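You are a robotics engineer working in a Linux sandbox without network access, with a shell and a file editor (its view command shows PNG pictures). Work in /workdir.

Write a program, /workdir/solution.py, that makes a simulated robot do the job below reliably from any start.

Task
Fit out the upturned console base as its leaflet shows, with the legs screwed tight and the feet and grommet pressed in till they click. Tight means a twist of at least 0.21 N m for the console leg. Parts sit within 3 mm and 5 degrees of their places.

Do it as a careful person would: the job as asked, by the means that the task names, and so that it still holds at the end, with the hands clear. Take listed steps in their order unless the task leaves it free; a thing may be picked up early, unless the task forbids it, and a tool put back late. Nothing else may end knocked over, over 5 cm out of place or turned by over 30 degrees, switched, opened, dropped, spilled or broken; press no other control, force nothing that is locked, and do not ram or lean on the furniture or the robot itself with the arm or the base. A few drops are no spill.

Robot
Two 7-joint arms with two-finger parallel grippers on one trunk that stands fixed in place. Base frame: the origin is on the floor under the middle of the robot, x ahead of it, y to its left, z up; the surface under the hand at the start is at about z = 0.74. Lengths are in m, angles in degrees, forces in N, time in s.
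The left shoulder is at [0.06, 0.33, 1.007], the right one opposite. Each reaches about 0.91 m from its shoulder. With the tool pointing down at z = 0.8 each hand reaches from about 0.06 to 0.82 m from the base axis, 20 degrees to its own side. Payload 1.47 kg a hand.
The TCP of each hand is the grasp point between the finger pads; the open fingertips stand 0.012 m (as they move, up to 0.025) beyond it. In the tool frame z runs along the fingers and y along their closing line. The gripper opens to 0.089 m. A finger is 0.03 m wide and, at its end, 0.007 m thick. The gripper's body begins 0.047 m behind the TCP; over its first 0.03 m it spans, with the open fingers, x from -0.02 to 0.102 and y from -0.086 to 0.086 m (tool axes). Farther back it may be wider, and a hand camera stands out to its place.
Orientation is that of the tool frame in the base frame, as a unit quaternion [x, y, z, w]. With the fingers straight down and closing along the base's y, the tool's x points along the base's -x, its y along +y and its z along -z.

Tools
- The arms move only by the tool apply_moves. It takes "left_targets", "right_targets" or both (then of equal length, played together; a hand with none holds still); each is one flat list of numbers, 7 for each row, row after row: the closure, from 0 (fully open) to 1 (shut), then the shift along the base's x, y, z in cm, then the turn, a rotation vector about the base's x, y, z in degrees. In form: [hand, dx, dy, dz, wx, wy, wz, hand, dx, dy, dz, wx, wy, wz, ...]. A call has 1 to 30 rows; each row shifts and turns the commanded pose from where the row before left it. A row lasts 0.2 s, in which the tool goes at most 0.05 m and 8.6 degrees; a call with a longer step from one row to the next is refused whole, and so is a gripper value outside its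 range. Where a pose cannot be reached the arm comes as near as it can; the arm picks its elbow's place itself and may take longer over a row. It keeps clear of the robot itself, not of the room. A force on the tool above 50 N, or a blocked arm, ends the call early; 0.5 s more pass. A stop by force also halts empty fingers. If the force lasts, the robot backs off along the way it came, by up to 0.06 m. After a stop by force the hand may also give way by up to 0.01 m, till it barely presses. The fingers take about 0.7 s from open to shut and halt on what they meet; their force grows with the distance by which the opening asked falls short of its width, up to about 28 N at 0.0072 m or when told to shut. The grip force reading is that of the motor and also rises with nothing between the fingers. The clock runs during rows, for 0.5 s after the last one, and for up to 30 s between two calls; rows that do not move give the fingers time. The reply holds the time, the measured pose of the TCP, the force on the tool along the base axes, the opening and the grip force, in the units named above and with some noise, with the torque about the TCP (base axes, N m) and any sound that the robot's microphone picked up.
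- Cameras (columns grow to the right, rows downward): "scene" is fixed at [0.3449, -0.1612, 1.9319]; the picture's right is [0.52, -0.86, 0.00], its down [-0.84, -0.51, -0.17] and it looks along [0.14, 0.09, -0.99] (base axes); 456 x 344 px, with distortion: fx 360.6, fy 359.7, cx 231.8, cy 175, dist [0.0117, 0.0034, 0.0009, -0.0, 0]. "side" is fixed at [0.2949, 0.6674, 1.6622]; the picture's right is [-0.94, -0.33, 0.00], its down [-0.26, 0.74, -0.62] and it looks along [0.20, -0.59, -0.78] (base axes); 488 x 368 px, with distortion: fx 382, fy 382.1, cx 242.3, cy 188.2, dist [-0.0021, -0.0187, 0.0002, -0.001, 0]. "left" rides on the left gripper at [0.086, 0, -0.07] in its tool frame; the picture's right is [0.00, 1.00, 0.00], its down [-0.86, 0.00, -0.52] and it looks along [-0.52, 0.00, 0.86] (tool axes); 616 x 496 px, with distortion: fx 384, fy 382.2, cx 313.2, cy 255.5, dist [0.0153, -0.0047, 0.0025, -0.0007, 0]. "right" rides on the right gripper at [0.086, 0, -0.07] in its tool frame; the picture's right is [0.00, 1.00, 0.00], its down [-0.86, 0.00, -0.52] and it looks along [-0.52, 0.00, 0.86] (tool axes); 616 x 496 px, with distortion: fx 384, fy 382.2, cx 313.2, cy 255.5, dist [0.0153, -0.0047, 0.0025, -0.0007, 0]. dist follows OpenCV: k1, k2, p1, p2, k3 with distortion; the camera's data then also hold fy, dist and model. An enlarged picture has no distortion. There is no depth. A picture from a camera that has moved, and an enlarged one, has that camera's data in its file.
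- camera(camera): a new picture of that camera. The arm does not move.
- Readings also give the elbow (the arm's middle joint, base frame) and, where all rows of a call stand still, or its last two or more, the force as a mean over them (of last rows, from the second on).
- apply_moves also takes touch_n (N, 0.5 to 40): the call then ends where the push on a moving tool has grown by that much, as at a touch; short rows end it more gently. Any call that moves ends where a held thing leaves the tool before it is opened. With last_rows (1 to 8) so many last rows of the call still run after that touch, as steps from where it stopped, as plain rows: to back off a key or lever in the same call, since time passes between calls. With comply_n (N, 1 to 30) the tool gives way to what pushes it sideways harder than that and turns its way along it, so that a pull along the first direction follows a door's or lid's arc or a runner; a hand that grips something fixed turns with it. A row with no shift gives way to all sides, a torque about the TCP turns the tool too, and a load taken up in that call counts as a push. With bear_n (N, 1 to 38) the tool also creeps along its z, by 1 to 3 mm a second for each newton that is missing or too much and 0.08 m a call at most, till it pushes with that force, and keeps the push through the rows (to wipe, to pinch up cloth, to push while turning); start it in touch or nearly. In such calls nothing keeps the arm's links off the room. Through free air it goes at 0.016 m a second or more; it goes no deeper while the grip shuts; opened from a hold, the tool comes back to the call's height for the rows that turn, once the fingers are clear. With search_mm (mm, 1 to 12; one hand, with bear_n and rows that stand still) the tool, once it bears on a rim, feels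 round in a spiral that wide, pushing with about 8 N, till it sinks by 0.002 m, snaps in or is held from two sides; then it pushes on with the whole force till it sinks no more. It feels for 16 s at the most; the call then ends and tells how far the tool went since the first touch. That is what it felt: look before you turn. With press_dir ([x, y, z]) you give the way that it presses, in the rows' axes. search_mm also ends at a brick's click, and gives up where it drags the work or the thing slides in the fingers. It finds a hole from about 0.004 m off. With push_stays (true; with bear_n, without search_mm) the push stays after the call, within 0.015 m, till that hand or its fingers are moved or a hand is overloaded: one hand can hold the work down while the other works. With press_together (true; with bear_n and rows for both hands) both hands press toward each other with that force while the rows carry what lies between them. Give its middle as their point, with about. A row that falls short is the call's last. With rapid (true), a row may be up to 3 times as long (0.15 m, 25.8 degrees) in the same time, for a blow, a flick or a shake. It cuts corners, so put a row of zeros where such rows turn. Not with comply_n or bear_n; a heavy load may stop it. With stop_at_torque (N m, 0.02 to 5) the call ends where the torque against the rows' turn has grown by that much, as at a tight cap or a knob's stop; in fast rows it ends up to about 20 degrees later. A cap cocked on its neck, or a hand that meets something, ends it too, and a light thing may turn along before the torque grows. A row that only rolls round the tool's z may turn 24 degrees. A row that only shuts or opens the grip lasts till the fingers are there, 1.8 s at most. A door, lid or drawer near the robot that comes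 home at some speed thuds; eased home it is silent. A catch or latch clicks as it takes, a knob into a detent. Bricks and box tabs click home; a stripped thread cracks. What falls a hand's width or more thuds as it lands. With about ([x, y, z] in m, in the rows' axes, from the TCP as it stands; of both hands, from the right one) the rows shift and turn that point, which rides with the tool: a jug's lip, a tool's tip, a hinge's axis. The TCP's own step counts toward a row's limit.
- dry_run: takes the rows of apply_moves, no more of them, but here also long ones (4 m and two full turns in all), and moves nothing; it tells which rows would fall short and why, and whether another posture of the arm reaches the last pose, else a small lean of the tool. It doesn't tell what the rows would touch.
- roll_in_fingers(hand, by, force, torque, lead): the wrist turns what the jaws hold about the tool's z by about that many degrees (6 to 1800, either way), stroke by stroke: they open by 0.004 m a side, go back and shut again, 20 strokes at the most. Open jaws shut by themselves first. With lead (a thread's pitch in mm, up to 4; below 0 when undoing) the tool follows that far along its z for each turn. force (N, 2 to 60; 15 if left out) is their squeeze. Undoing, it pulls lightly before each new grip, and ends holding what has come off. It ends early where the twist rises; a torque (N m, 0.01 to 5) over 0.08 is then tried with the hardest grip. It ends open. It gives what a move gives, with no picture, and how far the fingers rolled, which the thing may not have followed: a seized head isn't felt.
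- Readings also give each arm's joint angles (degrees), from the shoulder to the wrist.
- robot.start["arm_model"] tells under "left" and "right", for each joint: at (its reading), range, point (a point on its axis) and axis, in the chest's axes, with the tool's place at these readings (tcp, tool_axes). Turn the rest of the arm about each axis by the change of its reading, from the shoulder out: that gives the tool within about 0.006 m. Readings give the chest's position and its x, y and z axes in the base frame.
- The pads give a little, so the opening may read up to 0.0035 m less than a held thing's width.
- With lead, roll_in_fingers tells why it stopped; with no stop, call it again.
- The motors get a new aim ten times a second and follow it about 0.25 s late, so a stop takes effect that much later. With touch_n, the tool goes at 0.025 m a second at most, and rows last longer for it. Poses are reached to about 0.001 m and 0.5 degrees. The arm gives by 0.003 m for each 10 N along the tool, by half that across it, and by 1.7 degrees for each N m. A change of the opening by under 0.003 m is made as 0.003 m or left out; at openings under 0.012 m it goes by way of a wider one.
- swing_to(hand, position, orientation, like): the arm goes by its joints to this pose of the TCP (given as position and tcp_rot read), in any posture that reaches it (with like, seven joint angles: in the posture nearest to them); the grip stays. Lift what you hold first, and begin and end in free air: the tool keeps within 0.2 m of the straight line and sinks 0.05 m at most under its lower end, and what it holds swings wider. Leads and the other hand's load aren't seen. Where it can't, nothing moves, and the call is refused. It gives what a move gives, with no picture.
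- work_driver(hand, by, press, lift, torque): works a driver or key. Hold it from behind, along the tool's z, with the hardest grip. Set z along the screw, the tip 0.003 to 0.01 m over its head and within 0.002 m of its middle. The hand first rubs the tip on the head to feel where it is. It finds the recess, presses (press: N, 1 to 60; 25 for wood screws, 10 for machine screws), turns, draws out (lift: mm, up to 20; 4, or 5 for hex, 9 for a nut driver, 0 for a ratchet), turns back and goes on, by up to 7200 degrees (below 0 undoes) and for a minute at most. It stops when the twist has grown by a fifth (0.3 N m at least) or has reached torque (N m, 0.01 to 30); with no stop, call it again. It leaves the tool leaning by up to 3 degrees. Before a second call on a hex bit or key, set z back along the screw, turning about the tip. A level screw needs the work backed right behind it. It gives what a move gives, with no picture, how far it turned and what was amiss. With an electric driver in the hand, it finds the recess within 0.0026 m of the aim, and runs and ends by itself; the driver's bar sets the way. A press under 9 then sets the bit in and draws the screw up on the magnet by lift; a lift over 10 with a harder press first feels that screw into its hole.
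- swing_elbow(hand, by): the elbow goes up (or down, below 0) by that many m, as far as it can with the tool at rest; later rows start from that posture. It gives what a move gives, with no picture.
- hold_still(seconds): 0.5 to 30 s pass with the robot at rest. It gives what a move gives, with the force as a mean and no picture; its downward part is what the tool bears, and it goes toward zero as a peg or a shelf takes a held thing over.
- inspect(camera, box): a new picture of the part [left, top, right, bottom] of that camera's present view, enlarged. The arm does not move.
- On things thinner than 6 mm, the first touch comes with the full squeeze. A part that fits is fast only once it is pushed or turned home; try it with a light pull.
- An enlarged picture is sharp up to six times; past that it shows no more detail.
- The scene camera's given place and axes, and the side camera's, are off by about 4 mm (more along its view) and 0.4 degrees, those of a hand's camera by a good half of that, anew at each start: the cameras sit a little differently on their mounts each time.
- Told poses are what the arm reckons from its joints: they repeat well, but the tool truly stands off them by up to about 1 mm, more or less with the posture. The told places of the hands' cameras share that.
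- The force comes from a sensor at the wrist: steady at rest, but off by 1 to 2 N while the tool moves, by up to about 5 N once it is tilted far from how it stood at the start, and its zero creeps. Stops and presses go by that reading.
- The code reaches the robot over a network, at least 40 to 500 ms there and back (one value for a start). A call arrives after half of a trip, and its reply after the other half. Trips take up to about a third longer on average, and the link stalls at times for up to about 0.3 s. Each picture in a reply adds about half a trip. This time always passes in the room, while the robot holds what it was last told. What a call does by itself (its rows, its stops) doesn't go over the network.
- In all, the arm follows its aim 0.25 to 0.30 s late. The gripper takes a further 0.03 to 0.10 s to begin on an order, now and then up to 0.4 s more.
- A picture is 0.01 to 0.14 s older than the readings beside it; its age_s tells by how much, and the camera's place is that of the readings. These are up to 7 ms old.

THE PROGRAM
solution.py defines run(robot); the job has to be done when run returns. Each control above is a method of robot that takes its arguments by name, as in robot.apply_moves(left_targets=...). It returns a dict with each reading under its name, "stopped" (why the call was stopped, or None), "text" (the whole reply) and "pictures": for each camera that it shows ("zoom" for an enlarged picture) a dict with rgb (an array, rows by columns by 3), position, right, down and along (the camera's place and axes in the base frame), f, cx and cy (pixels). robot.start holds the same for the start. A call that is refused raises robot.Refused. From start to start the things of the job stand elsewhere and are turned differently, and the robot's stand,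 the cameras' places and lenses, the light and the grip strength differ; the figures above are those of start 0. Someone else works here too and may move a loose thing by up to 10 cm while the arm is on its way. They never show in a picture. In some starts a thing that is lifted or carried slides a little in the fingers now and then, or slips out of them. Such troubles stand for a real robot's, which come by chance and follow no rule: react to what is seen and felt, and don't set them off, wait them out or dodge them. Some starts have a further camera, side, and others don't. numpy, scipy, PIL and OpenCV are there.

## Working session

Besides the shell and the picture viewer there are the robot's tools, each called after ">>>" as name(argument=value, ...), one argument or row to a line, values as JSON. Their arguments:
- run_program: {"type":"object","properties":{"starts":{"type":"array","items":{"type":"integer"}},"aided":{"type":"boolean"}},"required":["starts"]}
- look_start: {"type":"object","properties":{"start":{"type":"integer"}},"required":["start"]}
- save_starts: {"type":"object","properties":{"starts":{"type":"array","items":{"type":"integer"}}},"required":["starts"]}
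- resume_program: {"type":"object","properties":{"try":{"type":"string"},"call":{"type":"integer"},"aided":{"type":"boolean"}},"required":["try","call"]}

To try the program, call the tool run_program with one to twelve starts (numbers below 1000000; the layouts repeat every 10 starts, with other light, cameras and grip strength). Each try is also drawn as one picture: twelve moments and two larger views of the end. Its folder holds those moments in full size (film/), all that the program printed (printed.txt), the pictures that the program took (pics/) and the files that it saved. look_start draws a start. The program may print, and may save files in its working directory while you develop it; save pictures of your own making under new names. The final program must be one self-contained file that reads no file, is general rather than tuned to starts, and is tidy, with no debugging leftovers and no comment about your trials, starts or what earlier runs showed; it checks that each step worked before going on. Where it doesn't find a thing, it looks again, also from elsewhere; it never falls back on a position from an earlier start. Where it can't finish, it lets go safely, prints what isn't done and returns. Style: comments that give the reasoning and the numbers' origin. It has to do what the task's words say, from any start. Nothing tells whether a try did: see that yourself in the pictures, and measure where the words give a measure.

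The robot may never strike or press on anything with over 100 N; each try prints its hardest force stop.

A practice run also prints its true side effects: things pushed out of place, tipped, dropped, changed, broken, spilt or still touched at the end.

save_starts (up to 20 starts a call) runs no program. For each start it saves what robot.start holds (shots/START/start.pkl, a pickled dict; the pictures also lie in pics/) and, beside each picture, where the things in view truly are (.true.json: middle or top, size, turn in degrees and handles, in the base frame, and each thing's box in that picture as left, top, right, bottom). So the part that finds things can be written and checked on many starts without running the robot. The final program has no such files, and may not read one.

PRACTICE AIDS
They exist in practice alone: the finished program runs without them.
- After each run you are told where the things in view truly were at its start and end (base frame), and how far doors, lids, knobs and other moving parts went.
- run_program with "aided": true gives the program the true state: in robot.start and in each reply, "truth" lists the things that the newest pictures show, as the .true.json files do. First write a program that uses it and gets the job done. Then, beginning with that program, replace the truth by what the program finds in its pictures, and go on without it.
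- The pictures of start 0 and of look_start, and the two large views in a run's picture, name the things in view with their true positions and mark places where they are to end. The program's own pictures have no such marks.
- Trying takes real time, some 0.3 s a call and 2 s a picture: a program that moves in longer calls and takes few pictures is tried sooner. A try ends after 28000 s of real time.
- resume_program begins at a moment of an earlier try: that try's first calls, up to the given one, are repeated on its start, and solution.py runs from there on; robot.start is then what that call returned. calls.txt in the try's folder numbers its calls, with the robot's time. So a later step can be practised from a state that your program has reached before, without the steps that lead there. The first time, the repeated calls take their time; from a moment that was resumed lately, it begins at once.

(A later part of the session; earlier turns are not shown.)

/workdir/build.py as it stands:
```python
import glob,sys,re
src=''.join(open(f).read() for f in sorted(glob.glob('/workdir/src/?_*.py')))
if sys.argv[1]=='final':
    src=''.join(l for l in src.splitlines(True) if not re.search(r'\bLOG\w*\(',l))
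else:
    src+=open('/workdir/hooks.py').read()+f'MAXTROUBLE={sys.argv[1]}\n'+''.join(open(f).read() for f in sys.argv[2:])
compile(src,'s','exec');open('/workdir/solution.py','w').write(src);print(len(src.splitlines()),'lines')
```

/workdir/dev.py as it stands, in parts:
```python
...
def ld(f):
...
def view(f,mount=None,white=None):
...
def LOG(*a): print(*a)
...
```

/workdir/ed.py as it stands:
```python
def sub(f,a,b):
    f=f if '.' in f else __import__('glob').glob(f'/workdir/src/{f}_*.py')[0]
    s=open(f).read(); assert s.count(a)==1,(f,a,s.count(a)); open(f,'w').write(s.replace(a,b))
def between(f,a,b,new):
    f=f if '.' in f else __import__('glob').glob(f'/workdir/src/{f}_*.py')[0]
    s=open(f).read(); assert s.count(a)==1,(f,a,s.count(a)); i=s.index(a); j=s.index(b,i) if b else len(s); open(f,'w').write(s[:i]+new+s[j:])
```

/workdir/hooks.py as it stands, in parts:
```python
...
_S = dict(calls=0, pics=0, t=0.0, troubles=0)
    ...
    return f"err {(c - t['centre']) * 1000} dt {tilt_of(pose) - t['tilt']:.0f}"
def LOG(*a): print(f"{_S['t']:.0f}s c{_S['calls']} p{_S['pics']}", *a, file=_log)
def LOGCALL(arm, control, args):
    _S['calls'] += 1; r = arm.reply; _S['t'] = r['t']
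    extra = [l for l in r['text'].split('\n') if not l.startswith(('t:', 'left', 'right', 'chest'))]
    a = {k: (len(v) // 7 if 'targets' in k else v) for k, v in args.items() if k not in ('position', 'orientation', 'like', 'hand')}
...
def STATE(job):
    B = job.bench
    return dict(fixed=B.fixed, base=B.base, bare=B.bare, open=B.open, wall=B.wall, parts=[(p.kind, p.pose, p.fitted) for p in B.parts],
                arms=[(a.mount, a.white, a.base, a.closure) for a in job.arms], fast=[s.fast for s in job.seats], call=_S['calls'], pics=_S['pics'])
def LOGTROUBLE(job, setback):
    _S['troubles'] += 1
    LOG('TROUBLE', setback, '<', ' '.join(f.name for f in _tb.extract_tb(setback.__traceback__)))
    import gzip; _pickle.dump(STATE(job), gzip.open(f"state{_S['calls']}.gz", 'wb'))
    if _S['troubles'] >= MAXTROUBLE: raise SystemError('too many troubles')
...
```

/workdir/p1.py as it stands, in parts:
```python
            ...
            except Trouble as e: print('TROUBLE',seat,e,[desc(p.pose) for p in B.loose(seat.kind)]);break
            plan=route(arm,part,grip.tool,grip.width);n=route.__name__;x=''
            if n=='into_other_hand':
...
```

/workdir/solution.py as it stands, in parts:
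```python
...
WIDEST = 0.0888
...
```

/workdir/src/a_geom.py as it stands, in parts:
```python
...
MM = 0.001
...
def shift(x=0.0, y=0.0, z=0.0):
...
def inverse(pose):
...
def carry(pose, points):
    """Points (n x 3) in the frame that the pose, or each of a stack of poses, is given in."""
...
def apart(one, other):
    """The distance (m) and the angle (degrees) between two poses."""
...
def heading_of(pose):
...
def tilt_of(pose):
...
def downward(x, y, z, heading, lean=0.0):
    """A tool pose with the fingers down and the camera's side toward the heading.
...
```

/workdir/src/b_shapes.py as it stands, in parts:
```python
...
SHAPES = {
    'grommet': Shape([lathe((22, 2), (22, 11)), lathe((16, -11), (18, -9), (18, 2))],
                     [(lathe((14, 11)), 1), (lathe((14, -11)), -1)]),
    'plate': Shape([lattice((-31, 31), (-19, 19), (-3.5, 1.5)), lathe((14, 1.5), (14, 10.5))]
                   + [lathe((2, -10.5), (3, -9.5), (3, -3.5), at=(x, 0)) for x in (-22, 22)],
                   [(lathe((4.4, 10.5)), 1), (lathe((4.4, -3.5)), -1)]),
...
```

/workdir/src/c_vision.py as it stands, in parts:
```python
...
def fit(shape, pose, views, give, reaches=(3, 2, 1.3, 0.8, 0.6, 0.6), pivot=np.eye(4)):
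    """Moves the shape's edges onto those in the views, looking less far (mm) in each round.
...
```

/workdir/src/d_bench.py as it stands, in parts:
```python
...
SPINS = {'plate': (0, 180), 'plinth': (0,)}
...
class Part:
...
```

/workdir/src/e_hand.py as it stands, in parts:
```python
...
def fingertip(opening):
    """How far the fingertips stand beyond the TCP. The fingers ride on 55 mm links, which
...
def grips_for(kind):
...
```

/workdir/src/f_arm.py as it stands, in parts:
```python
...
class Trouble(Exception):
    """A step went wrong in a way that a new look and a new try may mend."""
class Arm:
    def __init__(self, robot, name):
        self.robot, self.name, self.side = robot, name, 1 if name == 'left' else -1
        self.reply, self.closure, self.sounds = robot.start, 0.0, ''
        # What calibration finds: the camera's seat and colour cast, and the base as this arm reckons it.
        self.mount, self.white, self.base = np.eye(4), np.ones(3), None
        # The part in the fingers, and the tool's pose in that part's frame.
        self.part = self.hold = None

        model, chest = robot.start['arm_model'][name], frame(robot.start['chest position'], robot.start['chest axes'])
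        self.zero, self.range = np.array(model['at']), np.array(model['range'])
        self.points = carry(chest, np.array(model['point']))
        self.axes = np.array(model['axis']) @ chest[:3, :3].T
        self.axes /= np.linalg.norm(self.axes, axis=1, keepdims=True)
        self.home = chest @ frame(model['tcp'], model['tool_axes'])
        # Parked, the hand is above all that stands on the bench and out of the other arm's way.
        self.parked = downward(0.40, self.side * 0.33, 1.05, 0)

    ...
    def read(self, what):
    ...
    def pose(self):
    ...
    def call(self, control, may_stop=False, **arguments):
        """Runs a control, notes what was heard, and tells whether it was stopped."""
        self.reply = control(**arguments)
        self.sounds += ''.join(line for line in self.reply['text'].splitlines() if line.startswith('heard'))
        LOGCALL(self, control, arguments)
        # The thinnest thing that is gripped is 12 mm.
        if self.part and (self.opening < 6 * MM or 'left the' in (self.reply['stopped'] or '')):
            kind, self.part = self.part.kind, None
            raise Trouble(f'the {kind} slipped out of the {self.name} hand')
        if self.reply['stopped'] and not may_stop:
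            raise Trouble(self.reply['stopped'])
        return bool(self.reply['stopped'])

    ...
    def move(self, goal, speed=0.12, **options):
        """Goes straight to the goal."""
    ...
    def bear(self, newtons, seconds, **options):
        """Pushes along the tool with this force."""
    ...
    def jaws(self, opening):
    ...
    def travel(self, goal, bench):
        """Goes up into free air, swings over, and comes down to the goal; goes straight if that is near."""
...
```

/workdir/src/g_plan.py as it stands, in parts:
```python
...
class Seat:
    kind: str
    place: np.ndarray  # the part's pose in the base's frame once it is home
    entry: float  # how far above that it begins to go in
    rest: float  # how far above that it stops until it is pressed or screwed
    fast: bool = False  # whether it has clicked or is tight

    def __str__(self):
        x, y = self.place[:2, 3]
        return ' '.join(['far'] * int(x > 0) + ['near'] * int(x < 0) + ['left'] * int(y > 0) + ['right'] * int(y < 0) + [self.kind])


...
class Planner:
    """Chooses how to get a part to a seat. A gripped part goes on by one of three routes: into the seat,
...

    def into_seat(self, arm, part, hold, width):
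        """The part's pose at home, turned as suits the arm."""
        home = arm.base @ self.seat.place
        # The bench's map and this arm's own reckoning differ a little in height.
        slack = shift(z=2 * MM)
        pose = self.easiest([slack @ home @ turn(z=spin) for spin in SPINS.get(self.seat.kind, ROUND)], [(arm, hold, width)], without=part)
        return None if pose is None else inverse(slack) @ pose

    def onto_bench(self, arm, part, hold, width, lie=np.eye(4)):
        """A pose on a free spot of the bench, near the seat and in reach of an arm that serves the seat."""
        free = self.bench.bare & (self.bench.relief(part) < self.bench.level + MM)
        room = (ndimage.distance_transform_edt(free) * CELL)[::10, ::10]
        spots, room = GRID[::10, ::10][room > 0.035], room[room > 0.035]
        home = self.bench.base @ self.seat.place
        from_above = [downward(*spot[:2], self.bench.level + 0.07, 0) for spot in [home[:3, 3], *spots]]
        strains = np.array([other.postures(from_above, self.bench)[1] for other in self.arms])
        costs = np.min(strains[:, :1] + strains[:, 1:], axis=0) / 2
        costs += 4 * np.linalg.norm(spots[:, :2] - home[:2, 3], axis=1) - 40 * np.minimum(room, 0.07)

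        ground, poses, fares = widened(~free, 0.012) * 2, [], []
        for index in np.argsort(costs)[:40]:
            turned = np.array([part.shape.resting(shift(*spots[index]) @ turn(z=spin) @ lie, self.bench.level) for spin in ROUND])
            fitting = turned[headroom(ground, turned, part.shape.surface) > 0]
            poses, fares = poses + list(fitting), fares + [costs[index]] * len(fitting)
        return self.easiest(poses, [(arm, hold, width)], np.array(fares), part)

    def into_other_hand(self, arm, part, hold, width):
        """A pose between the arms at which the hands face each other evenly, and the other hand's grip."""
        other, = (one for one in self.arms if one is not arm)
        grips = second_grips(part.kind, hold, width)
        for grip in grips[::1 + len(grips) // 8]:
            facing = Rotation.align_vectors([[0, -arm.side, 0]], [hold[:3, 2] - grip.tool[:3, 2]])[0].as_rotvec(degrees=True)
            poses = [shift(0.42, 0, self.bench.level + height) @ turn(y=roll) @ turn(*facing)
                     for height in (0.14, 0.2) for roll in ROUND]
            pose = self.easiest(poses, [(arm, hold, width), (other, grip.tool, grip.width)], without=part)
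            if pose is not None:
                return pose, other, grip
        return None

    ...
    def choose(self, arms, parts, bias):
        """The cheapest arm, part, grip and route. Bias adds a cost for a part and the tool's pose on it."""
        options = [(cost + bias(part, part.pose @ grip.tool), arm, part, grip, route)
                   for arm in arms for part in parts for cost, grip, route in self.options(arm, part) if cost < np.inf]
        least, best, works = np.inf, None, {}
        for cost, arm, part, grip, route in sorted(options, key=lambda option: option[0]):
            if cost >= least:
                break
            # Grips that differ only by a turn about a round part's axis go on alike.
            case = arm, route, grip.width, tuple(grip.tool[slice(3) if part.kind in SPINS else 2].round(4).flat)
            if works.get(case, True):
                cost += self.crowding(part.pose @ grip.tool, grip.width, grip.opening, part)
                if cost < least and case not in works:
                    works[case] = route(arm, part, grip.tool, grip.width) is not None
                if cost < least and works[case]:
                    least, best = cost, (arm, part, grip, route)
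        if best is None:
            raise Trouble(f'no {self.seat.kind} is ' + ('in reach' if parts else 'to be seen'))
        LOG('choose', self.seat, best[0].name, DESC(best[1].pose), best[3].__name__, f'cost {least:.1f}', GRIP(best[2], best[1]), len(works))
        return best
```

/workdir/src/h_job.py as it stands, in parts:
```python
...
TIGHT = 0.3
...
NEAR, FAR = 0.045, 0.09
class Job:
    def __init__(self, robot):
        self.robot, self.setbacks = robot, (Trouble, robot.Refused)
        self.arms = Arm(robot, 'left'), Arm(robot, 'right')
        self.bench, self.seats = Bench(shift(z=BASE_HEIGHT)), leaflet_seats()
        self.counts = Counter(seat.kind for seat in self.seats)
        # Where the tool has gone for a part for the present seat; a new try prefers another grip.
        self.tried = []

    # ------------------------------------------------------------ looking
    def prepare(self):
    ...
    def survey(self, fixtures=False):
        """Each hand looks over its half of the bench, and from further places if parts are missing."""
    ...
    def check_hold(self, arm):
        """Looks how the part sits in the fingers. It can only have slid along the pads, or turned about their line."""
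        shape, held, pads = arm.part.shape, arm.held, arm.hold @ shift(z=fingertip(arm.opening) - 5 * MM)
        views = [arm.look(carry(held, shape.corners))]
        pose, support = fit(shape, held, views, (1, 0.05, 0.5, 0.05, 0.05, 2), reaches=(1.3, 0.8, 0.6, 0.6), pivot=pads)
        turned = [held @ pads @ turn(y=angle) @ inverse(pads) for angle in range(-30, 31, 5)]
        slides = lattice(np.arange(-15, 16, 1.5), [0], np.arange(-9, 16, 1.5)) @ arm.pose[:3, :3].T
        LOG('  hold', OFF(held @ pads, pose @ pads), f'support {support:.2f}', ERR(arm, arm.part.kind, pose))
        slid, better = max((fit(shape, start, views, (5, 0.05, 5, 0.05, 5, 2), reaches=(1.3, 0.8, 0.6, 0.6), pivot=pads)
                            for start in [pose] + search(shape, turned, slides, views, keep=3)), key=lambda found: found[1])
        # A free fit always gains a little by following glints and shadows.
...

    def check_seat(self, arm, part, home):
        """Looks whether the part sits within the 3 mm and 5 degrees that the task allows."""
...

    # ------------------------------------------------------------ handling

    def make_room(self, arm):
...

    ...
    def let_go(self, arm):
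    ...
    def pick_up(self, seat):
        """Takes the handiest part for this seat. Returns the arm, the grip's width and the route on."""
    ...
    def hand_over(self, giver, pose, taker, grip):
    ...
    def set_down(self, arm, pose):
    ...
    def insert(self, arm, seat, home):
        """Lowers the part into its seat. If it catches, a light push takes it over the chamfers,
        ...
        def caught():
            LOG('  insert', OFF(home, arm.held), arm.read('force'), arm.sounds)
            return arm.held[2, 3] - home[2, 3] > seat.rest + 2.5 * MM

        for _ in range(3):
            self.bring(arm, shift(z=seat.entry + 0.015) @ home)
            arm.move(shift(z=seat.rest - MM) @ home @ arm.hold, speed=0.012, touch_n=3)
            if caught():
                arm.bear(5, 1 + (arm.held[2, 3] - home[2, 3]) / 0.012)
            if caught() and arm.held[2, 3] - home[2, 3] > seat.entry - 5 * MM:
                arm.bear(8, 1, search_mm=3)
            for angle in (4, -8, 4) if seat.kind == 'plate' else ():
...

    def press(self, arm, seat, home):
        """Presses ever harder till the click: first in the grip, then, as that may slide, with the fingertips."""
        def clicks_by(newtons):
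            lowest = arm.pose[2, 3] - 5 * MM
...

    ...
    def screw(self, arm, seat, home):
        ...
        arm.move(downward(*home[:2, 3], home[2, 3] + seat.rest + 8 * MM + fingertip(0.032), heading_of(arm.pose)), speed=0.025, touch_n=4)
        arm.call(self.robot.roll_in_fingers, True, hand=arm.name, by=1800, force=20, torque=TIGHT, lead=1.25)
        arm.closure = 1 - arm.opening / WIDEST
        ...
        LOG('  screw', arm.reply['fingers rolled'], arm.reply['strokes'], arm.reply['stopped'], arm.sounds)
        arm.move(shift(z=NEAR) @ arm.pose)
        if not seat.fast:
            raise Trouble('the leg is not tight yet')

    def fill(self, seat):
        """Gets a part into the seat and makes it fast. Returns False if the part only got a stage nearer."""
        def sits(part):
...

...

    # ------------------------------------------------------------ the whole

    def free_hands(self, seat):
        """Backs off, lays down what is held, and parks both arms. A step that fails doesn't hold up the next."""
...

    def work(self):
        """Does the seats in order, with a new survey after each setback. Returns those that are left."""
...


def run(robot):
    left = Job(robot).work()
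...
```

```bash
cd /workdir; python - <<'E'
from ed import *
between('h',"        arm.call(self.robot.roll_in_fingers","        arm.move(shift(z=NEAR) @ arm.pose)\n        if not seat.fast:\n            raise Trouble('the leg",'''        for _ in range(3):
            if not seat.fast:
                arm.call(self.robot.roll_in_fingers, True, hand=arm.name, by=900, force=20, torque=TIGHT, lead=1.25)
                arm.closure = 1 - arm.opening / WIDEST
                seat.fast = 'torque asked' in (arm.reply['stopped'] or '')
                LOG('  screw', arm.reply['fingers rolled'], arm.reply['strokes'], arm.reply['stopped'], arm.sounds)
''')
sub('h',"(1, 0.05, 0.5, 0.05, 0.05, 2)","(1, 0.3, 0.5, 0.05, 0.05, 2)")
sub('h',"(5, 0.05, 5, 0.05, 5, 2)","(5, 0.3, 5, 0.05, 5, 2)")
E
cat > h1.py <<'E'
# replay of check_hold on stored pictures
import dev
from dev import *
class A:
    def __init__(s,f):
        s.p=p=ld(f);s.f=f;s.part=Part(p['kind'],None);s.hold=p['hold'];s.pose=p['tool'];s.opening=p['width'];s.name=p['hand']
    held=Arm.held
    def look(s,at=None): return view(s.f)
KIND={'cable grommet':'grommet','leg plate':'plate','console leg':'leg','plinth board':'plinth','glide foot':'foot'}
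def OFF(A,B):
    d=inverse(A)@B;return f'{d[:3,3]*1000}{Rotation.from_matrix(d[:3,:3]).as_rotvec(degrees=True)}'
def ERR(arm,kind,pose):
    T=[t for t in (arm.p.get('truth') or []) if KIND.get(t['name'])==kind]
    if not T: return ''
    c=(pose@shift(y=0.026*(kind=='plinth')))[:3,3];t=min(T,key=lambda t:np.linalg.norm(c-t['centre']))
    return f"err {(c-t['centre'])*1000} dt {tilt_of(pose)-t['tilt']:.0f}"
dev.OFF,dev.ERR=OFF,ERR
np.set_printoptions(precision=1)
if __name__=='__main__':
  for n in sys.argv[1:]:
    if '_' in n: R=n;dev.USETOOL=int(R[:3])>13;continue
    print(n,end='');Job.check_hold(None,A(f'runs/{R}/p{int(n):03d}.pkl'))
E
python h1.py 013_start30 26 27 31 32 36 37 41 42 46 47 51 68 69 96 | tr -s ' '; python c6.py runs/006_start{20,21,22,23,4,25,6,27,8,29} 2>&1 | grep -v time | cut -c1-200
```

```text
26 hold [-0.4 -0.3 0.2][ 0. -0. -0.] support 0.87 err [0.1 0.4 0.4] dt 0
27 hold [-0.1 0.1 0.4][-0. 0. -0.] support 0.87 err [0.5 0.3 0.5] dt 0
31 hold [-0.7 -0.3 0.2][ 0. 0. -0.1] support 0.85 err [-0.9 0. -0.6] dt -1
32 hold [-0.2 -0.2 0.1][0. 0. 0.2] support 0.84 err [-0.6 -0. -0.8] dt -1
36 hold [-0.7 0.1 -0.3][-0. 0. -0.2] support 0.86 err [-0. -0.2 -0.9] dt 0
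37 hold [-0.3 -0.2 0. ][ 0. -0. -0.3] support 0.85 err [-0.7 0.1 -0.3] dt 0
41 hold [-0.6 0.1 -0.1][-0. 0. 0.3] support 0.84 err [-2.6 0.9 -1.6] dt 0
42 hold [1.1 0.5 0.5][0. 0. 0.4] support 0.77 err [-0.4 1.5 -1.6] dt 0
46 hold [-0.6 0.4 -0. ][ 0. 0. -0.] support 0.85 err [-2. 0.5 -1. ] dt 0
47 hold [0.7 0.7 0.3][-0. 0. 0.2] support 0.72 err [-0.8 0.3 -0.5] dt 0
51 hold [-0.8 0.6 -0.1][0. 0. 0.4] support 0.88 err [0.9 0.8 0.8] dt 0
68 hold [ 0.1 -0. 0.2][ 0. -0. 0.1] support 0.85 err [1.1 0.7 0.3] dt -1
69 hold [-0.1 -0.5 0.6][ 0. -0. 0.2] support 0.87 err [0.9 0. 0.5] dt -1
96 hold [0.1 0.5 0.4][ 0. -0. 0.6] support 0.74 err [-1.3 -1.5 0.9] dt 0
   gro 0.73 2.1mm 0d | leg 0.59 1.6mm 0d | leg 0.62 1.0mm 0d | leg 0.64 2.3mm 0d | leg 0.58 2.6mm 0d | foo 0.74 1.6mm 0d | foo 0.71 1.5mm 0d | foo 0.74 1.9mm 0d | foo 0.78 1.8mm 0d | pla 0.76 2.0mm 0d
   gro 0.78 1.5mm 0d | leg 0.69 2.0mm 0d | leg 0.64 0.5mm 0d | leg 0.63 2.1mm 0d | leg 0.65 2.7mm 0d | foo 0.75 1.9mm 0d | foo 0.76 1.3mm 0d | foo 0.75 1.9mm 0d | foo 0.77 1.5mm 0d | pla 0.72 1.7mm 0d
   gro 0.69 1.4mm 0d | leg 0.67 1.9mm 0d | leg 0.65 1.5mm 0d | leg 0.66 2.6mm 0d | leg 0.53 2.1mm 0d | foo 0.75 2.0mm 0d | foo 0.76 1.2mm 0d | foo 0.82 2.0mm 0d | foo 0.75 1.1mm 0d | pla 0.74 1.8mm 0d
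   gro 0.78 1.4mm 0d | leg 0.66 1.1mm 0d | leg 0.65 0.5mm 0d | leg 0.64 1.4mm 0d | leg 0.59 1.6mm 0d | foo 0.78 1.1mm 0d | foo 0.80 1.3mm 0d | foo 0.76 1.7mm 0d | foo 0.78 1.5mm 0d | pla 0.73 0.7mm 0d
   gro 0.73 1.7mm 0d | leg 0.71 1.7mm 0d | leg 0.68 1.1mm 0d | leg 0.63 1.7mm 0d | leg 0.66 1.7mm 0d | foo 0.76 0.3mm 7d | foo 0.75 1.2mm 0d | foo 0.77 0.2mm 0d | foo 0.78 1.2mm 0d | pla 0.77 0.6mm 0d
   gro 0.76 1.3mm 0d | leg 0.71 1.3mm 0d | leg 0.64 1.5mm 0d | leg 0.71 1.7mm 0d | leg 0.69 1.6mm 0d | foo 0.76 1.8mm 0d | foo 0.77 2.3mm 0d | foo 0.83 1.4mm 0d | foo 0.79 1.9mm 0d | pla 0.75 1.9mm 0d
   gro 0.78 1.0mm -0d | leg 0.62 0.8mm 0d | leg 0.66 0.9mm 0d | leg 0.66 1.5mm 0d | leg 0.64 2.0mm 0d | foo 0.77 1.1mm 0d | foo 0.78 0.7mm 0d | foo 0.78 0.1mm 0d | foo 0.77 1.0mm 0d | pla 0.74 1.0mm 0
   gro 0.71 1.6mm 0d | leg 0.66 0.7mm 0d | leg 0.75 1.5mm 0d | leg 0.66 0.8mm 0d | leg 0.71 2.4mm 0d | foo 0.77 1.6mm 0d | foo 0.85 1.6mm 0d | foo 0.77 1.9mm 0d | foo 0.73 0.7mm 0d | pla 0.76 1.1mm 0d
   gro 0.80 1.0mm 0d | leg 0.67 0.8mm 0d | leg 0.70 0.5mm 0d | leg 0.70 0.5mm 0d | leg 0.68 1.0mm 0d | foo 0.78 0.5mm 0d | foo 0.78 0.5mm 0d | foo 0.82 0.6mm 0d | foo 0.78 0.7mm 0d | pla 0.76 0.3mm 0d
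   gro 0.78 1.6mm 0d | leg 0.63 0.6mm 0d | leg 0.64 1.2mm 0d | leg 0.64 0.5mm 0d | leg 0.62 1.9mm 0d | foo 0.76 0.6mm 0d | foo 0.74 2.9mm 0d | foo 0.76 0.9mm 0d | foo 0.78 0.7mm 0d | pla 0.72 1.9mm 0d
```

```bash
cd /workdir; python - <<'E'
from ed import *
between('h',"    def check_seat(","    # ------------------------------------------------------------ handling",'''    def sits(self, arm, kind, pose):
        """Looks whether a part sits at this pose, within the 3 mm and 5 degrees that the task allows."""
        views = [arm.look(carry(pose, SHAPES[kind].corners))]
        found, support = fit(SHAPES[kind], pose, views, (3, 3, 1, 0.5, 0.5, 2), reaches=(2, 1.3, 0.8, 0.6, 0.6))
        LOG('  seat', OFF(pose, found), f'support {support:.2f}', ERR(arm, kind, found))
        distance, angle = apart(pose, found)
        return support > 0.5 and distance < 3 * MM and (angle if kind in SPINS else tilt_of(found)) < 5

''')
between('h',"    def fill(self","    # ------------------------------------------------------------ the whole",'''    def deliver(self, seat):
        """Gets a part into the seat, in as many stages as that takes. Returns the arm and the part's pose at home."""
        for _ in range(3):
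            arm, width, route = self.pick_up(seat)
            planner = Planner(self.bench, self.arms, seat)
            if route is Planner.into_other_hand and (meeting := planner.into_other_hand(arm, arm.part, arm.hold, width)):
                self.hand_over(arm, *meeting)
                arm, width, route = meeting[1], meeting[2].width, Planner.into_seat
            if route is Planner.into_seat and (home := planner.into_seat(arm, arm.part, arm.hold, width)) is not None:
                self.insert(arm, seat, home)
                return arm, home
            if (spot := planner.onto_bench(arm, arm.part, arm.hold, width)) is None:
                break
            self.set_down(arm, spot)
        raise Trouble(f'no grip on the {seat.kind} leads to its seat')

    def revisit(self, seat):
        """The same, if a part has stayed in the seat after a setback."""
        grip = grips_for(seat.kind)[0]
        for arm in self.arms:
            home = Planner(self.bench, self.arms, seat).into_seat(arm, None, grip.tool, grip.width)
            if home is not None:
                self.make_room(arm)
                arm.jaws(0.06)
                arm.travel(home @ grip.tool @ shift(z=-FAR), self.bench)
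                if any(self.sits(arm, seat.kind, shift(z=height) @ home) for height in {seat.rest, 0}):
                    arm.move(home @ grip.tool @ shift(z=-NEAR))
                    return arm, home
                break
        return None

    def make_fast(self, seat, arm, home):
        if seat.kind in ('grommet', 'foot'):
            self.press(arm, seat, home)
        elif seat.kind == 'leg':
            self.screw(arm, seat, home)
        elif arm.part:
            self.let_go(arm)
        if not self.sits(arm, seat.kind, home):
            raise Trouble(f'the {seat.kind} does not sit in its place')
        self.bench.parts.append(Part(seat.kind, self.bench.base @ seat.place, fitted=True))

''')
between('h',"    def work(self","def run(",'''    def persist(self, task, seat):
        """Tries a task again after each setback, six times in all, and tells whether it worked."""
        for attempt in range(6):
            try:
                task(seat, attempt)
                return True
            except self.setbacks as setback:
                print(f'{seat}: {setback}')
                LOGTROUBLE(self, setback)
                self.free_hands(seat)
        return False

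    def fill(self, seat, attempt):
        if attempt == 0:
            self.tried.clear()
            self.sounds.clear()
        elif placed := self.revisit(seat):
            return self.make_fast(seat, *placed)
        else:
            self.survey()
        self.make_fast(seat, *self.deliver(seat))

    def work(self):
        """Fills the seats in order, and returns those that are left."""
        todo = list(self.seats)
        if self.persist(lambda *_: self.prepare(), todo[0]):
            while todo and self.persist(self.fill, todo[0]):
                LOGDONE(self, todo[0])
                todo.pop(0)
        self.free_hands(self.seats[0])
        return todo


''')
sub('h',"        self.arms = Arm(robot, 'left'), Arm(robot, 'right')\n","")
sub('h','''        # Where the tool has gone for a part for the present seat; a new try prefers another grip.
        self.tried = []
''','''        # For the present seat: where the tool has gone for a part, and what the microphone has heard.
        self.tried, self.sounds = [], []
        self.arms = Arm(robot, 'left', self.sounds), Arm(robot, 'right', self.sounds)
''')
between('h',"        def clicks_by(","    def deliver(",'''        def clicked():
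            return any('snap' in sound for sound in self.sounds)

        def push(newtons):
            lowest = arm.pose[2, 3] - 5 * MM
            for force in newtons:
                if not clicked() and arm.pose[2, 3] > lowest:
                    arm.bear(force, 2)
                    LOG('  press', force, round((arm.pose[2, 3] - lowest) / MM - 5, 1), arm.read('force'), self.sounds)

        if arm.part:
            push((14, 22, 30, 38))
            self.let_go(arm)
        if not clicked():
            # Half open, the tips span the grommet's hole.
            opening = 0.026 if seat.kind == 'grommet' else 0
            top = downward(*home[:2, 3], home[2, 3] + 11 * MM + fingertip(opening), heading_of(arm.pose))
            arm.jaws(opening)
            arm.move(shift(z=0.015) @ top)
            arm.move(shift(z=-2 * MM) @ top, speed=0.012, touch_n=3)
            push((20, 38))
            arm.move(shift(z=NEAR) @ top)
            arm.jaws(0.06)
        if not clicked():
            raise Trouble(f'the {seat.kind} did not click')

    def screw(self, arm, seat, home):
        """Grips the leg anew, square on its stud, and rolls it down its four turns of 1.25 mm till it is tight."""
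        arm.part = None
        arm.jaws(0.042)
        arm.move(downward(*home[:2, 3], home[2, 3] + seat.rest + 8 * MM + fingertip(0.032), heading_of(arm.pose)), speed=0.025, touch_n=4)
        # A call ends by itself after about a minute, or some 1000 degrees.
        for _ in range(3):
            arm.call(self.robot.roll_in_fingers, True, hand=arm.name, by=900, force=20, torque=TIGHT, lead=1.25)
            arm.closure = 1 - arm.opening / WIDEST
            LOG('  screw', arm.reply['fingers rolled'], arm.reply['strokes'], arm.reply['stopped'], self.sounds)
            if 'torque asked' in (arm.reply['stopped'] or ''):
                arm.move(shift(z=NEAR) @ arm.pose)
                return
        raise Trouble('the leg does not get tight')

''')
sub('h',"arm.read('force'), arm.sounds)","arm.read('force'), self.sounds)")
sub('f',"def __init__(self, robot, name):","def __init__(self, robot, name, sounds):")
sub('f',"robot.start, 0.0, ''","robot.start, 0.0, sounds")
sub('f',"self.sounds += ''.join(line for","self.sounds.extend(line for")
sub('g',"    fast: bool = False  # whether it has clicked or is tight\n","")
s=open('src/g_plan.py').read()
for n in ('into_seat','onto_bench','into_other_hand'): s=s.replace(f'grip, self.{n}',f'grip, Planner.{n}')
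s=s.replace("route(arm, part, grip.tool","route(self, arm, part, grip.tool")
open('src/g_plan.py','w').write(s)
sub('p1.py',"route(arm,part","route(P,arm,part")
sub('hooks.py',"fast=[s.fast for s in job.seats], ","")
sub('hooks.py',"def LOGTROUBLE",'''def LOGDONE(job, seat):
    LOG('DONE', seat)
    import gzip; _pickle.dump(STATE(job), gzip.open(f"state{_S['calls']}.gz", 'wb', 1))
def LOGTROUBLE''')
sub('hooks.py','''def LOG(*a): print(f"{_S['t']:.0f}s c{_S['calls']} p{_S['pics']}", *a, file=_log)''','''def LOG(*a):
    line = ' '.join(' '.join(map(str, (f"{_S['t']:.0f}s c{_S['calls']} p{_S['pics']}", *a))).split())
    if line != _S.get('last'): print(line, file=_log)
    _S['last'] = line''')
E
python build.py 4
```

```text
1489 lines
```

>>> run_program(
  starts=[30,31],
  aided=true,
)

```text
start 30: the program ran to its end; ended at 1527 s after 938 calls; force stops 0; side effects: none; picture: runs/014_start30/film.png
truly, at the start (base frame, m): leg plate middle [0.319, 0.116, 0.751], turned -22.0 degrees; leg plate middle [0.434, -0.078, 0.751], turned -14.0 degrees; leg plate middle [0.742, 0.159, 0.751], turned 166.0 degrees; leg plate middle [0.51, -0.35, 0.755], turned -90.0 degrees; plinth board middle [0.62, 0.416, 0.775], turned 180.0 degrees; plinth board middle [0.62, -0.456, 0.775], turned 0.0 degrees; console leg middle [0.429, -0.002, 0.756], turned -127.0 degrees; glide foot middle [0.764, 0.285, 0.751], turned -63.0 degrees; console leg middle [0.38, -0.454, 0.756], turned 41.0 degrees; glide foot middle [0.414, -0.197, 0.751], turned -173.0 degrees; console leg middle [0.721, 0.056, 0.756], turned -125.0 degrees; glide foot middle [0.325, 0.042, 0.751], turned 126.0 degrees; console leg middle [0.811, -0.274, 0.756], turned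 -156.0 degrees; glide foot middle [0.324, -0.21, 0.751], turned -179.0 degrees; cable grommet middle [0.743, -0.361, 0.751], turned -119.0 degrees; console base middle [0.585, -0.02, 0.773], turned -90.0 degrees
truly, at the end (base frame, m): leg plate middle [0.54, -0.115, 0.773], turned -90.0 degrees; leg plate middle [0.631, 0.074, 0.773], turned 90.0 degrees; leg plate middle [0.541, 0.075, 0.773], turned 90.0 degrees; leg plate middle [0.63, -0.115, 0.773], turned -90.0 degrees; plinth board middle [0.529, -0.02, 0.801], turned -90.0 degrees; plinth board middle [0.642, -0.02, 0.801], turned 90.0 degrees; console leg middle [0.63, -0.115, 0.814], turned -7.0 degrees; glide foot middle [0.54, 0.075, 0.845], turned -86.0 degrees; console leg middle [0.63, 0.075, 0.814], turned -114.0 degrees; glide foot middle [0.54, -0.115, 0.845], turned -132.0 degrees; console leg middle [0.54, 0.075, 0.814], turned 9.0 degrees; glide foot middle [0.63, 0.075, 0.845], turned 141.0 degrees; console leg middle [0.54, -0.115, 0.814], turned -58.0 degrees; glide foot middle [0.63, -0.115, 0.845], turned 178.0 degrees; cable grommet middle [0.585, -0.02, 0.768], turned 81.0 degrees
grommet: the grommet is no longer where it was
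near left leg: it found no way there; nothing moved
The console base is fitted out.

start 31: the program crashed; ended at 754 s after 524 calls; force stops 0; side effects: none; picture: runs/014_start31/film.png
truly, at the start (base frame, m): leg plate middle [0.348, 0.201, 0.751], turned 55.0 degrees; leg plate middle [0.762, -0.243, 0.751], turned 132.0 degrees; leg plate middle [0.408, -0.114, 0.751], turned 36.0 degrees; leg plate middle [0.877, -0.39, 0.751], turned 136.0 degrees; plinth board middle [0.62, 0.316, 0.775], turned 180.0 degrees; plinth board middle [0.62, -0.556, 0.775], turned 0.0 degrees; console leg middle [0.613, 0.249, 0.768], turned -172.0 degrees; glide foot middle [0.391, 0.086, 0.751], turned 155.0 degrees; console leg middle [0.768, -0.14, 0.756], turned 117.0 degrees; glide foot middle [0.38, -0.247, 0.751], turned -48.0 degrees; console leg middle [0.44, 0.009, 0.756], turned -82.0 degrees; glide foot middle [0.735, 0.096, 0.751], turned -85.0 degrees; console leg middle [0.611, -0.408, 0.768], turned -26.0 degrees; glide foot middle [0.452, -0.398, 0.751], turned -142.0 degrees; cable grommet middle [0.745, -0.38, 0.754], turned -90.0 degrees; console base middle [0.585, -0.12, 0.773], turned -90.0 degrees
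truly, at the end (base frame, m): leg plate middle [0.63, -0.025, 0.773], turned 91.0 degrees; leg plate middle [0.541, -0.215, 0.773], turned 90.0 degrees; leg plate middle [0.631, -0.214, 0.773], turned 90.0 degrees; leg plate middle [0.877, -0.39, 0.751], turned 136.0 degrees; plinth board middle [0.62, 0.316, 0.775], turned 180.0 degrees; plinth board middle [0.62, -0.556, 0.775], turned 0.0 degrees; console leg middle [0.613, 0.249, 0.768], turned -172.0 degrees; glide foot middle [0.391, 0.086, 0.751], turned 155.0 degrees; console leg middle [0.768, -0.14, 0.756], turned 117.0 degrees; glide foot middle [0.38, -0.247, 0.751], turned -48.0 degrees; console leg middle [0.44, 0.009, 0.756], turned -82.0 degrees; glide foot middle [0.735, 0.096, 0.751], turned -85.0 degrees; console leg middle [0.611, -0.408, 0.768], turned -26.0 degrees; glide foot middle [0.452, -0.398, 0.751], turned -142.0 degrees; cable grommet middle [0.585, -0.12, 0.768], turned -37.0 degrees; console base leaflet middle [0.919, -0.07, 0.873], turned -90.0 degrees
near right plate: the plate slipped out of the right hand
near left plate: no plate is in reach
near left plate: no plate is in reach
near left plate: no plate is in reach
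Traceback (most recent call last):
  File "solution.py", line 1403, in persist
    task(seat, attempt)
    ~~~~^^^^^^^^^^^^^^^
  File "solution.py", line 1419, in fill
    self.make_fast(seat, *self.deliver(seat))
                          ~~~~~~~~~~~~^^^^^^
  File "solution.py", line 1338, in deliver
    arm, width, route = self.pick_up(seat)
                        ~~~~~~~~~~~~^^^^^^
  File "solution.py", line 1230, in pick_up
    _, _, grip, route = Planner(self.bench, self.arms, seat).choose(
                        ~~~~~~~~~~~~~~~~~~~~~~~~~~~~~~~~~~~~~~~~~~~^
  File "solution.py", line 1042, in choose
    raise Trouble(f'no {self.seat.kind} is ' + ('in reach' if parts else 'to be seen'))
<run_path>.Trouble: no plate is in reach

During handling of the above exception, another exception occurred:

Traceback (most recent call last):
  File "solution.py", line 1433, in run
    left = Job(robot).work()
  File "solution.py", line 1425, in work
    while todo and self.persist(self.fill, todo[0]):
                   ~~~~~~~~~~~~^^^^^^^^^^^^^^^^^^^^
  File "solution.py", line 1407, in persist
    LOGTROUBLE(self, setback)
    ~~~~~~~~~~^^^^^^^^^^^^^^^
  File "solution.py", line 1486, in LOGTROUBLE
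    if _S['troubles'] >= MAXTROUBLE: raise SystemError('too many troubles')
                                     ^^^^^^^^^^^^^^^^^^^^^^^^^^^^^^^^^^^^^^
SystemError: too many troubles
```

```bash
cd /workdir; cat > lg.sh <<'E'
#!/bin/bash
# brief log: lg.sh RUN [pattern]
for d in runs/$1*; do echo "== $d"; grep -E "${2:-TROUBLE|SLID|HEARD|STOPPED|dropped}" $d/log.txt | sed 's/\[ /[/g; s/ \]/]/g; s/support/s/; s/belief/b/' | cut -c1-${3:-200}; done
E
chmod +x lg.sh; ./lg.sh 014 "TROUBLE|SLID|HEARD|STOPPED|dropped|calib|screw|press|other_hand|set down" 250; ./lg.sh 014_start30 "insert|DONE|  ?seat" | cut -d' ' -f3- | cut -c1-90 | tail -62
```

```text
== runs/014_start30
58s c43 p6 calibrated left [584.7 -19.8 769.7] h0.0 t0.0 mount [2.6 1.7 0.7] h0.0 t0.2 4 0.12 True
98s c76 p11 calibrated right [585.4 -20. 770.3] h-0.3 t0.0 mount [0. 1.7 -0.5] h0.4 t0.2 5 0.12 True
179s c151 p25 TROUBLE the grommet is no longer where it was < persist fill deliver pick_up study
286s c251 p43 set down [-0.3 1.5 0.3][0.1 -0.2 0.1] True
324s c281 p47 press 14 -1.9 [-4.9 3.1 13.5] ['heard: snap']
495s c428 p72 set down [0.6 0.2 -0.1][0. 0.3 -0.] True
592s c460 p76 screw 900.0 7 None []
639s c461 p76 screw 533.0 6 the twist at the wrist rose to the torque asked for []
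674s c488 p81 set down [-0.3 -0.2 0.6][-0.2 -0.1 0.2] True
780s c520 p85 screw 900.0 7 None []
828s c521 p85 screw 533.0 6 the twist at the wrist rose to the torque asked for []
830s c524 p86 choose far left leg right [382.7 -450. 756.5] h-142.5 t90.0 into_other_hand cost 8.9 w32/52 bite12 pitch90 lean0 slope0 h127 5
840s c533 p88 choose far left leg right [380.3 -454.1 755.9] h-139.5 t90.0 into_other_hand cost 9.0 w32/52 bite12 pitch90 lean0 slope0 h130 3
956s c573 p92 screw 900.0 7 None []
1003s c574 p92 screw 532.0 6 the twist at the wrist rose to the torque asked for []
1005s c577 p93 choose near left leg right [721.4 56.9 755.4] h-35.4 t90.0 into_other_hand cost 13.9 w32/42 bite7 pitch-75 lean15 slope0 h55 1
1018s c589 p95 choose near left leg right [721.4 55.9 756.8] h-35.3 t90.0 into_other_hand cost 13.9 w32/42 bite7 pitch-75 lean15 slope0 h55 1
1026s c596 p96 TROUBLE it found no way there; nothing moved < persist fill deliver hand_over bring travel swing swing_to call call _answer
1039s c604 p97 set down [0.4 1. -0.3][-0.2 0.4 -0.4] True
1145s c710 p115 set down [-0.3 0.4 -0.][-0. -0. 0.1] True
1231s c740 p119 screw 900.0 6 None []
1278s c741 p119 screw 499.0 5 the twist at the wrist rose to the torque asked for []
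1392s c832 p134 press 14 -0.5 [-6. -2.2 14.1] []
1395s c833 p134 press 22 -1.4 [-10.7 -3.9 21.6] ['heard: snap']
1427s c861 p139 press 14 -0.1 [-4.8 -3.1 13.5] []
1430s c862 p139 press 22 -0.2 [-9.2 -5.2 22.1] []
1432s c863 p139 press 30 -2.8 [-13. -7.1 29.5] ['heard: snap']
1472s c895 p144 press 14 -0.3 [-8.1 2.4 13.5] []
1474s c896 p144 press 22 -0.4 [-11.7 4.7 22.4] []
1477s c897 p144 press 30 -2.8 [-13.7 5.2 28.6] []
1480s c898 p144 press 38 -17.6 [-8.4 2.3 33.5] ['heard: snap']
1515s c928 p149 press 14 -0.5 [-4.3 2.3 12.5] []
1518s c929 p149 press 22 -1.4 [-11.4 6.3 22.2] ['heard: snap']
== runs/014_start31
72s c43 p6 calibrated left [584.4 -121.5 770.3] h-0.1 t0.0 mount [0.6 0.8 2.7] h0.4 t0.3 5 0.17 True
123s c76 p11 calibrated right [585.1 -120.1 769.9] h-0.1 t0.0 mount [-0.4 -1.6 -4.2] h0.2 t0.1 5 0.13 True
253s c167 p27 press 14 -0.2 [-6. -2.3 13.9] []
256s c168 p27 press 22 -4.4 [-9.4 -4.6 22.5] ['heard: snap']
322s c216 p36 STOPPED stopped in row 3 (right hand): the held thing left the tool; the commanded pose is now the measured one
322s c216 p36 TROUBLE the plate slipped out of the right hand < persist fill deliver insert bring travel move rows call
535s c365 p61 TROUBLE no plate is in reach < persist fill deliver pick_up choose
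636s c441 p74 TROUBLE no plate is in reach < persist fill deliver pick_up choose
753s c524 p89 TROUBLE no plate is in reach < persist fill deliver pick_up choose

p26 seat [1.3 -0.4 0.][0. 0. -0.] s 0.17 err [-191.2 400.2 16.7] dt 0
p27 seat [0.8 -0.3 -0.1][-0. 0. -0.] s 0.17 err [-190.8 399.9 18.2] dt 0
p47 insert [0.1 0.4 1.6][-0.2 -0.1 -0.4] [0. -0.5 1.] []
p48 seat [0.3 0.1 0.1][-0.1 -0. 0.1] s 0.91 err [-0.6 0. -0.2] dt 0
p48 DONE grommet
p52 insert [0. -0. 22.4][-0.2 0. -0.1] [0.4 -0.5 -0.1] []
p52 insert [0.7 0. -0.1][-0.3 -0.1 0.] [-3. -1.5 5.3] []
p53 seat [0.4 -0.4 -0.6][-0.2 -0.1 0.1] s 0.82 err [-0.7 0.1 0.3] dt 0
p53 DONE far right plate
p57 insert [0.4 -0.2 0.1][0.1 -0.3 -0.4] [1.3 0.7 0.5] []
p58 seat [0. -0.1 -1.][0. 0.1 0.1] s 0.74 err [-0.2 1.2 -0.8] dt 0
p58 DONE near right plate
p62 insert [0.6 -0.5 -0.1][0.3 0. -0.1] [1.2 -1.6 -0.5] []
p63 seat [0.5 -0.4 -1.2][0.1 0.2 -0.6] s 0.73 err [-0.8 -1.3 -1.] dt 0
p63 DONE far left plate
p67 insert [0.3 0.1 22.6][-0. 0. 0.] [-0.4 0.4 0.4] []
p67 insert [0.4 -0.2 22.4][-0. 0. 0.] [-2.6 1.5 5.7] []
p67 insert [0.5 0.1 -1.1][-0.7 0.7 0.] [-0.5 0.5 0.4] []
p68 seat [0.1 0. -0.8][-0. 0.3 0.4] s 0.76 err [-0.3 1.3 -0.6] dt 0
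p68 DONE near left plate
p76 insert [-0.1 0. 5.3][-0. -0. 0.] [-1. -1.2 2.5] []
p77 seat [0. 0.5 0.5][-0. -0. -0.3] s 0.91 err [0.1 -0.6 0.8] dt 0
p77 DONE far right leg
p85 insert [0.1 0.1 10.1][0.1 0.2 0.1] [-0.4 -0.9 0.] []
p85 insert [-0.3 0.1 10.][-0. -0.1 -0.] [-1.4 -2.6 5.1] []
p85 insert [-0.4 -0.5 5.3][-0.1 -0.4 0.4] [-0.6 -0.8 0.3] []
p86 seat [-0.1 0.1 0.3][0. -0. 0.3] s 0.91 err [-0.1 0.1 0.6] dt 0
p86 DONE near right leg
p92 insert [0.2 -0.3 9.8][0.2 0.4 -0.1] [-0.3 0.1 -0.3] []
p92 insert [-0.4 -0.2 9.8][0.2 0.3 -0.1] [-2.2 1. 4.2] []
p92 insert [0.2 0.6 4.8][0.1 1.2 -0.1] [0.7 0. 0.] []
p93 seat [0.4 0.2 0.3][-0. -0.1 -0.2] s 0.90 err [-0.8 0.2 0.] dt 0
p93 DONE far left leg
p98 seat [-1.1 -1.1 -0.1][-0.2 0.1 -0.1] s 0.29 err [-88.9 0.6 -0.3] dt 0
p99 seat [0.1 -1.1 -0.1][0.1 -0. 0.] s 0.28 err [-89.9 1.2 4.7] dt 0
p119 insert [-0.6 0.5 4.9][0.4 0.3 0.] [0.3 -0.1 0.6] []
p120 seat [-0.4 0.1 0.2][-0. -0. 0.1] s 0.89 err [-0.8 0. -0.1] dt 0
p120 DONE near left leg
p124 insert [0.1 0.2 -0.1][-0. 0. 0.1] [-1.3 -0.8 0.2] []
p125 seat [0.5 0. -0.1][-0.7 -0. 0.1] s 0.66 err [-0.1 0.1 -0.1] dt 1
p125 DONE far plinth
p129 insert [0.4 0.8 -0.1][-0. -0.2 0.1] [-0.6 -0.9 -0.2] []
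p130 seat [0.3 0.1 -0.4][-0.6 -0.1 -0.1] s 0.65 err [0.2 -0.2 -1.] dt 1
p130 DONE near plinth
p134 insert [0.1 -0.2 2.1][0.1 -0. 0.1] [-0.9 -0.4 2.4] []
p135 seat [-0.2 0.2 0.8][-0.1 0. 0.] s 0.91 err [0.1 0. 1.1] dt 0
p135 DONE far right foot
p139 insert [0.1 -0.5 2.1][-0.4 -0.1 0.] [-0.5 -0.4 0.8] []
p140 seat [0.4 -0.5 0.7][0. -0. 0.] s 0.91 err [0. -0.4 1.] dt 0
p140 DONE near right foot
p144 insert [0.3 -0.2 1.6][0.1 0.1 0.3] [-0.4 -0.1 0.1] []
p145 seat [0.5 -0.1 0.5][-0. -0. 0.] s 0.88 err [-0.3 -0.3 0.2] dt 0
p145 DONE far left foot
p149 insert [-0.1 -0. 1.5][-0.2 -0. -0.2] [0.1 0. 0.3] []
p150 seat [0.2 -0.1 0.3][0. -0. 0.] s 0.90 err [-0.3 -0. 0.1] dt 0
p150 DONE near left foot
```

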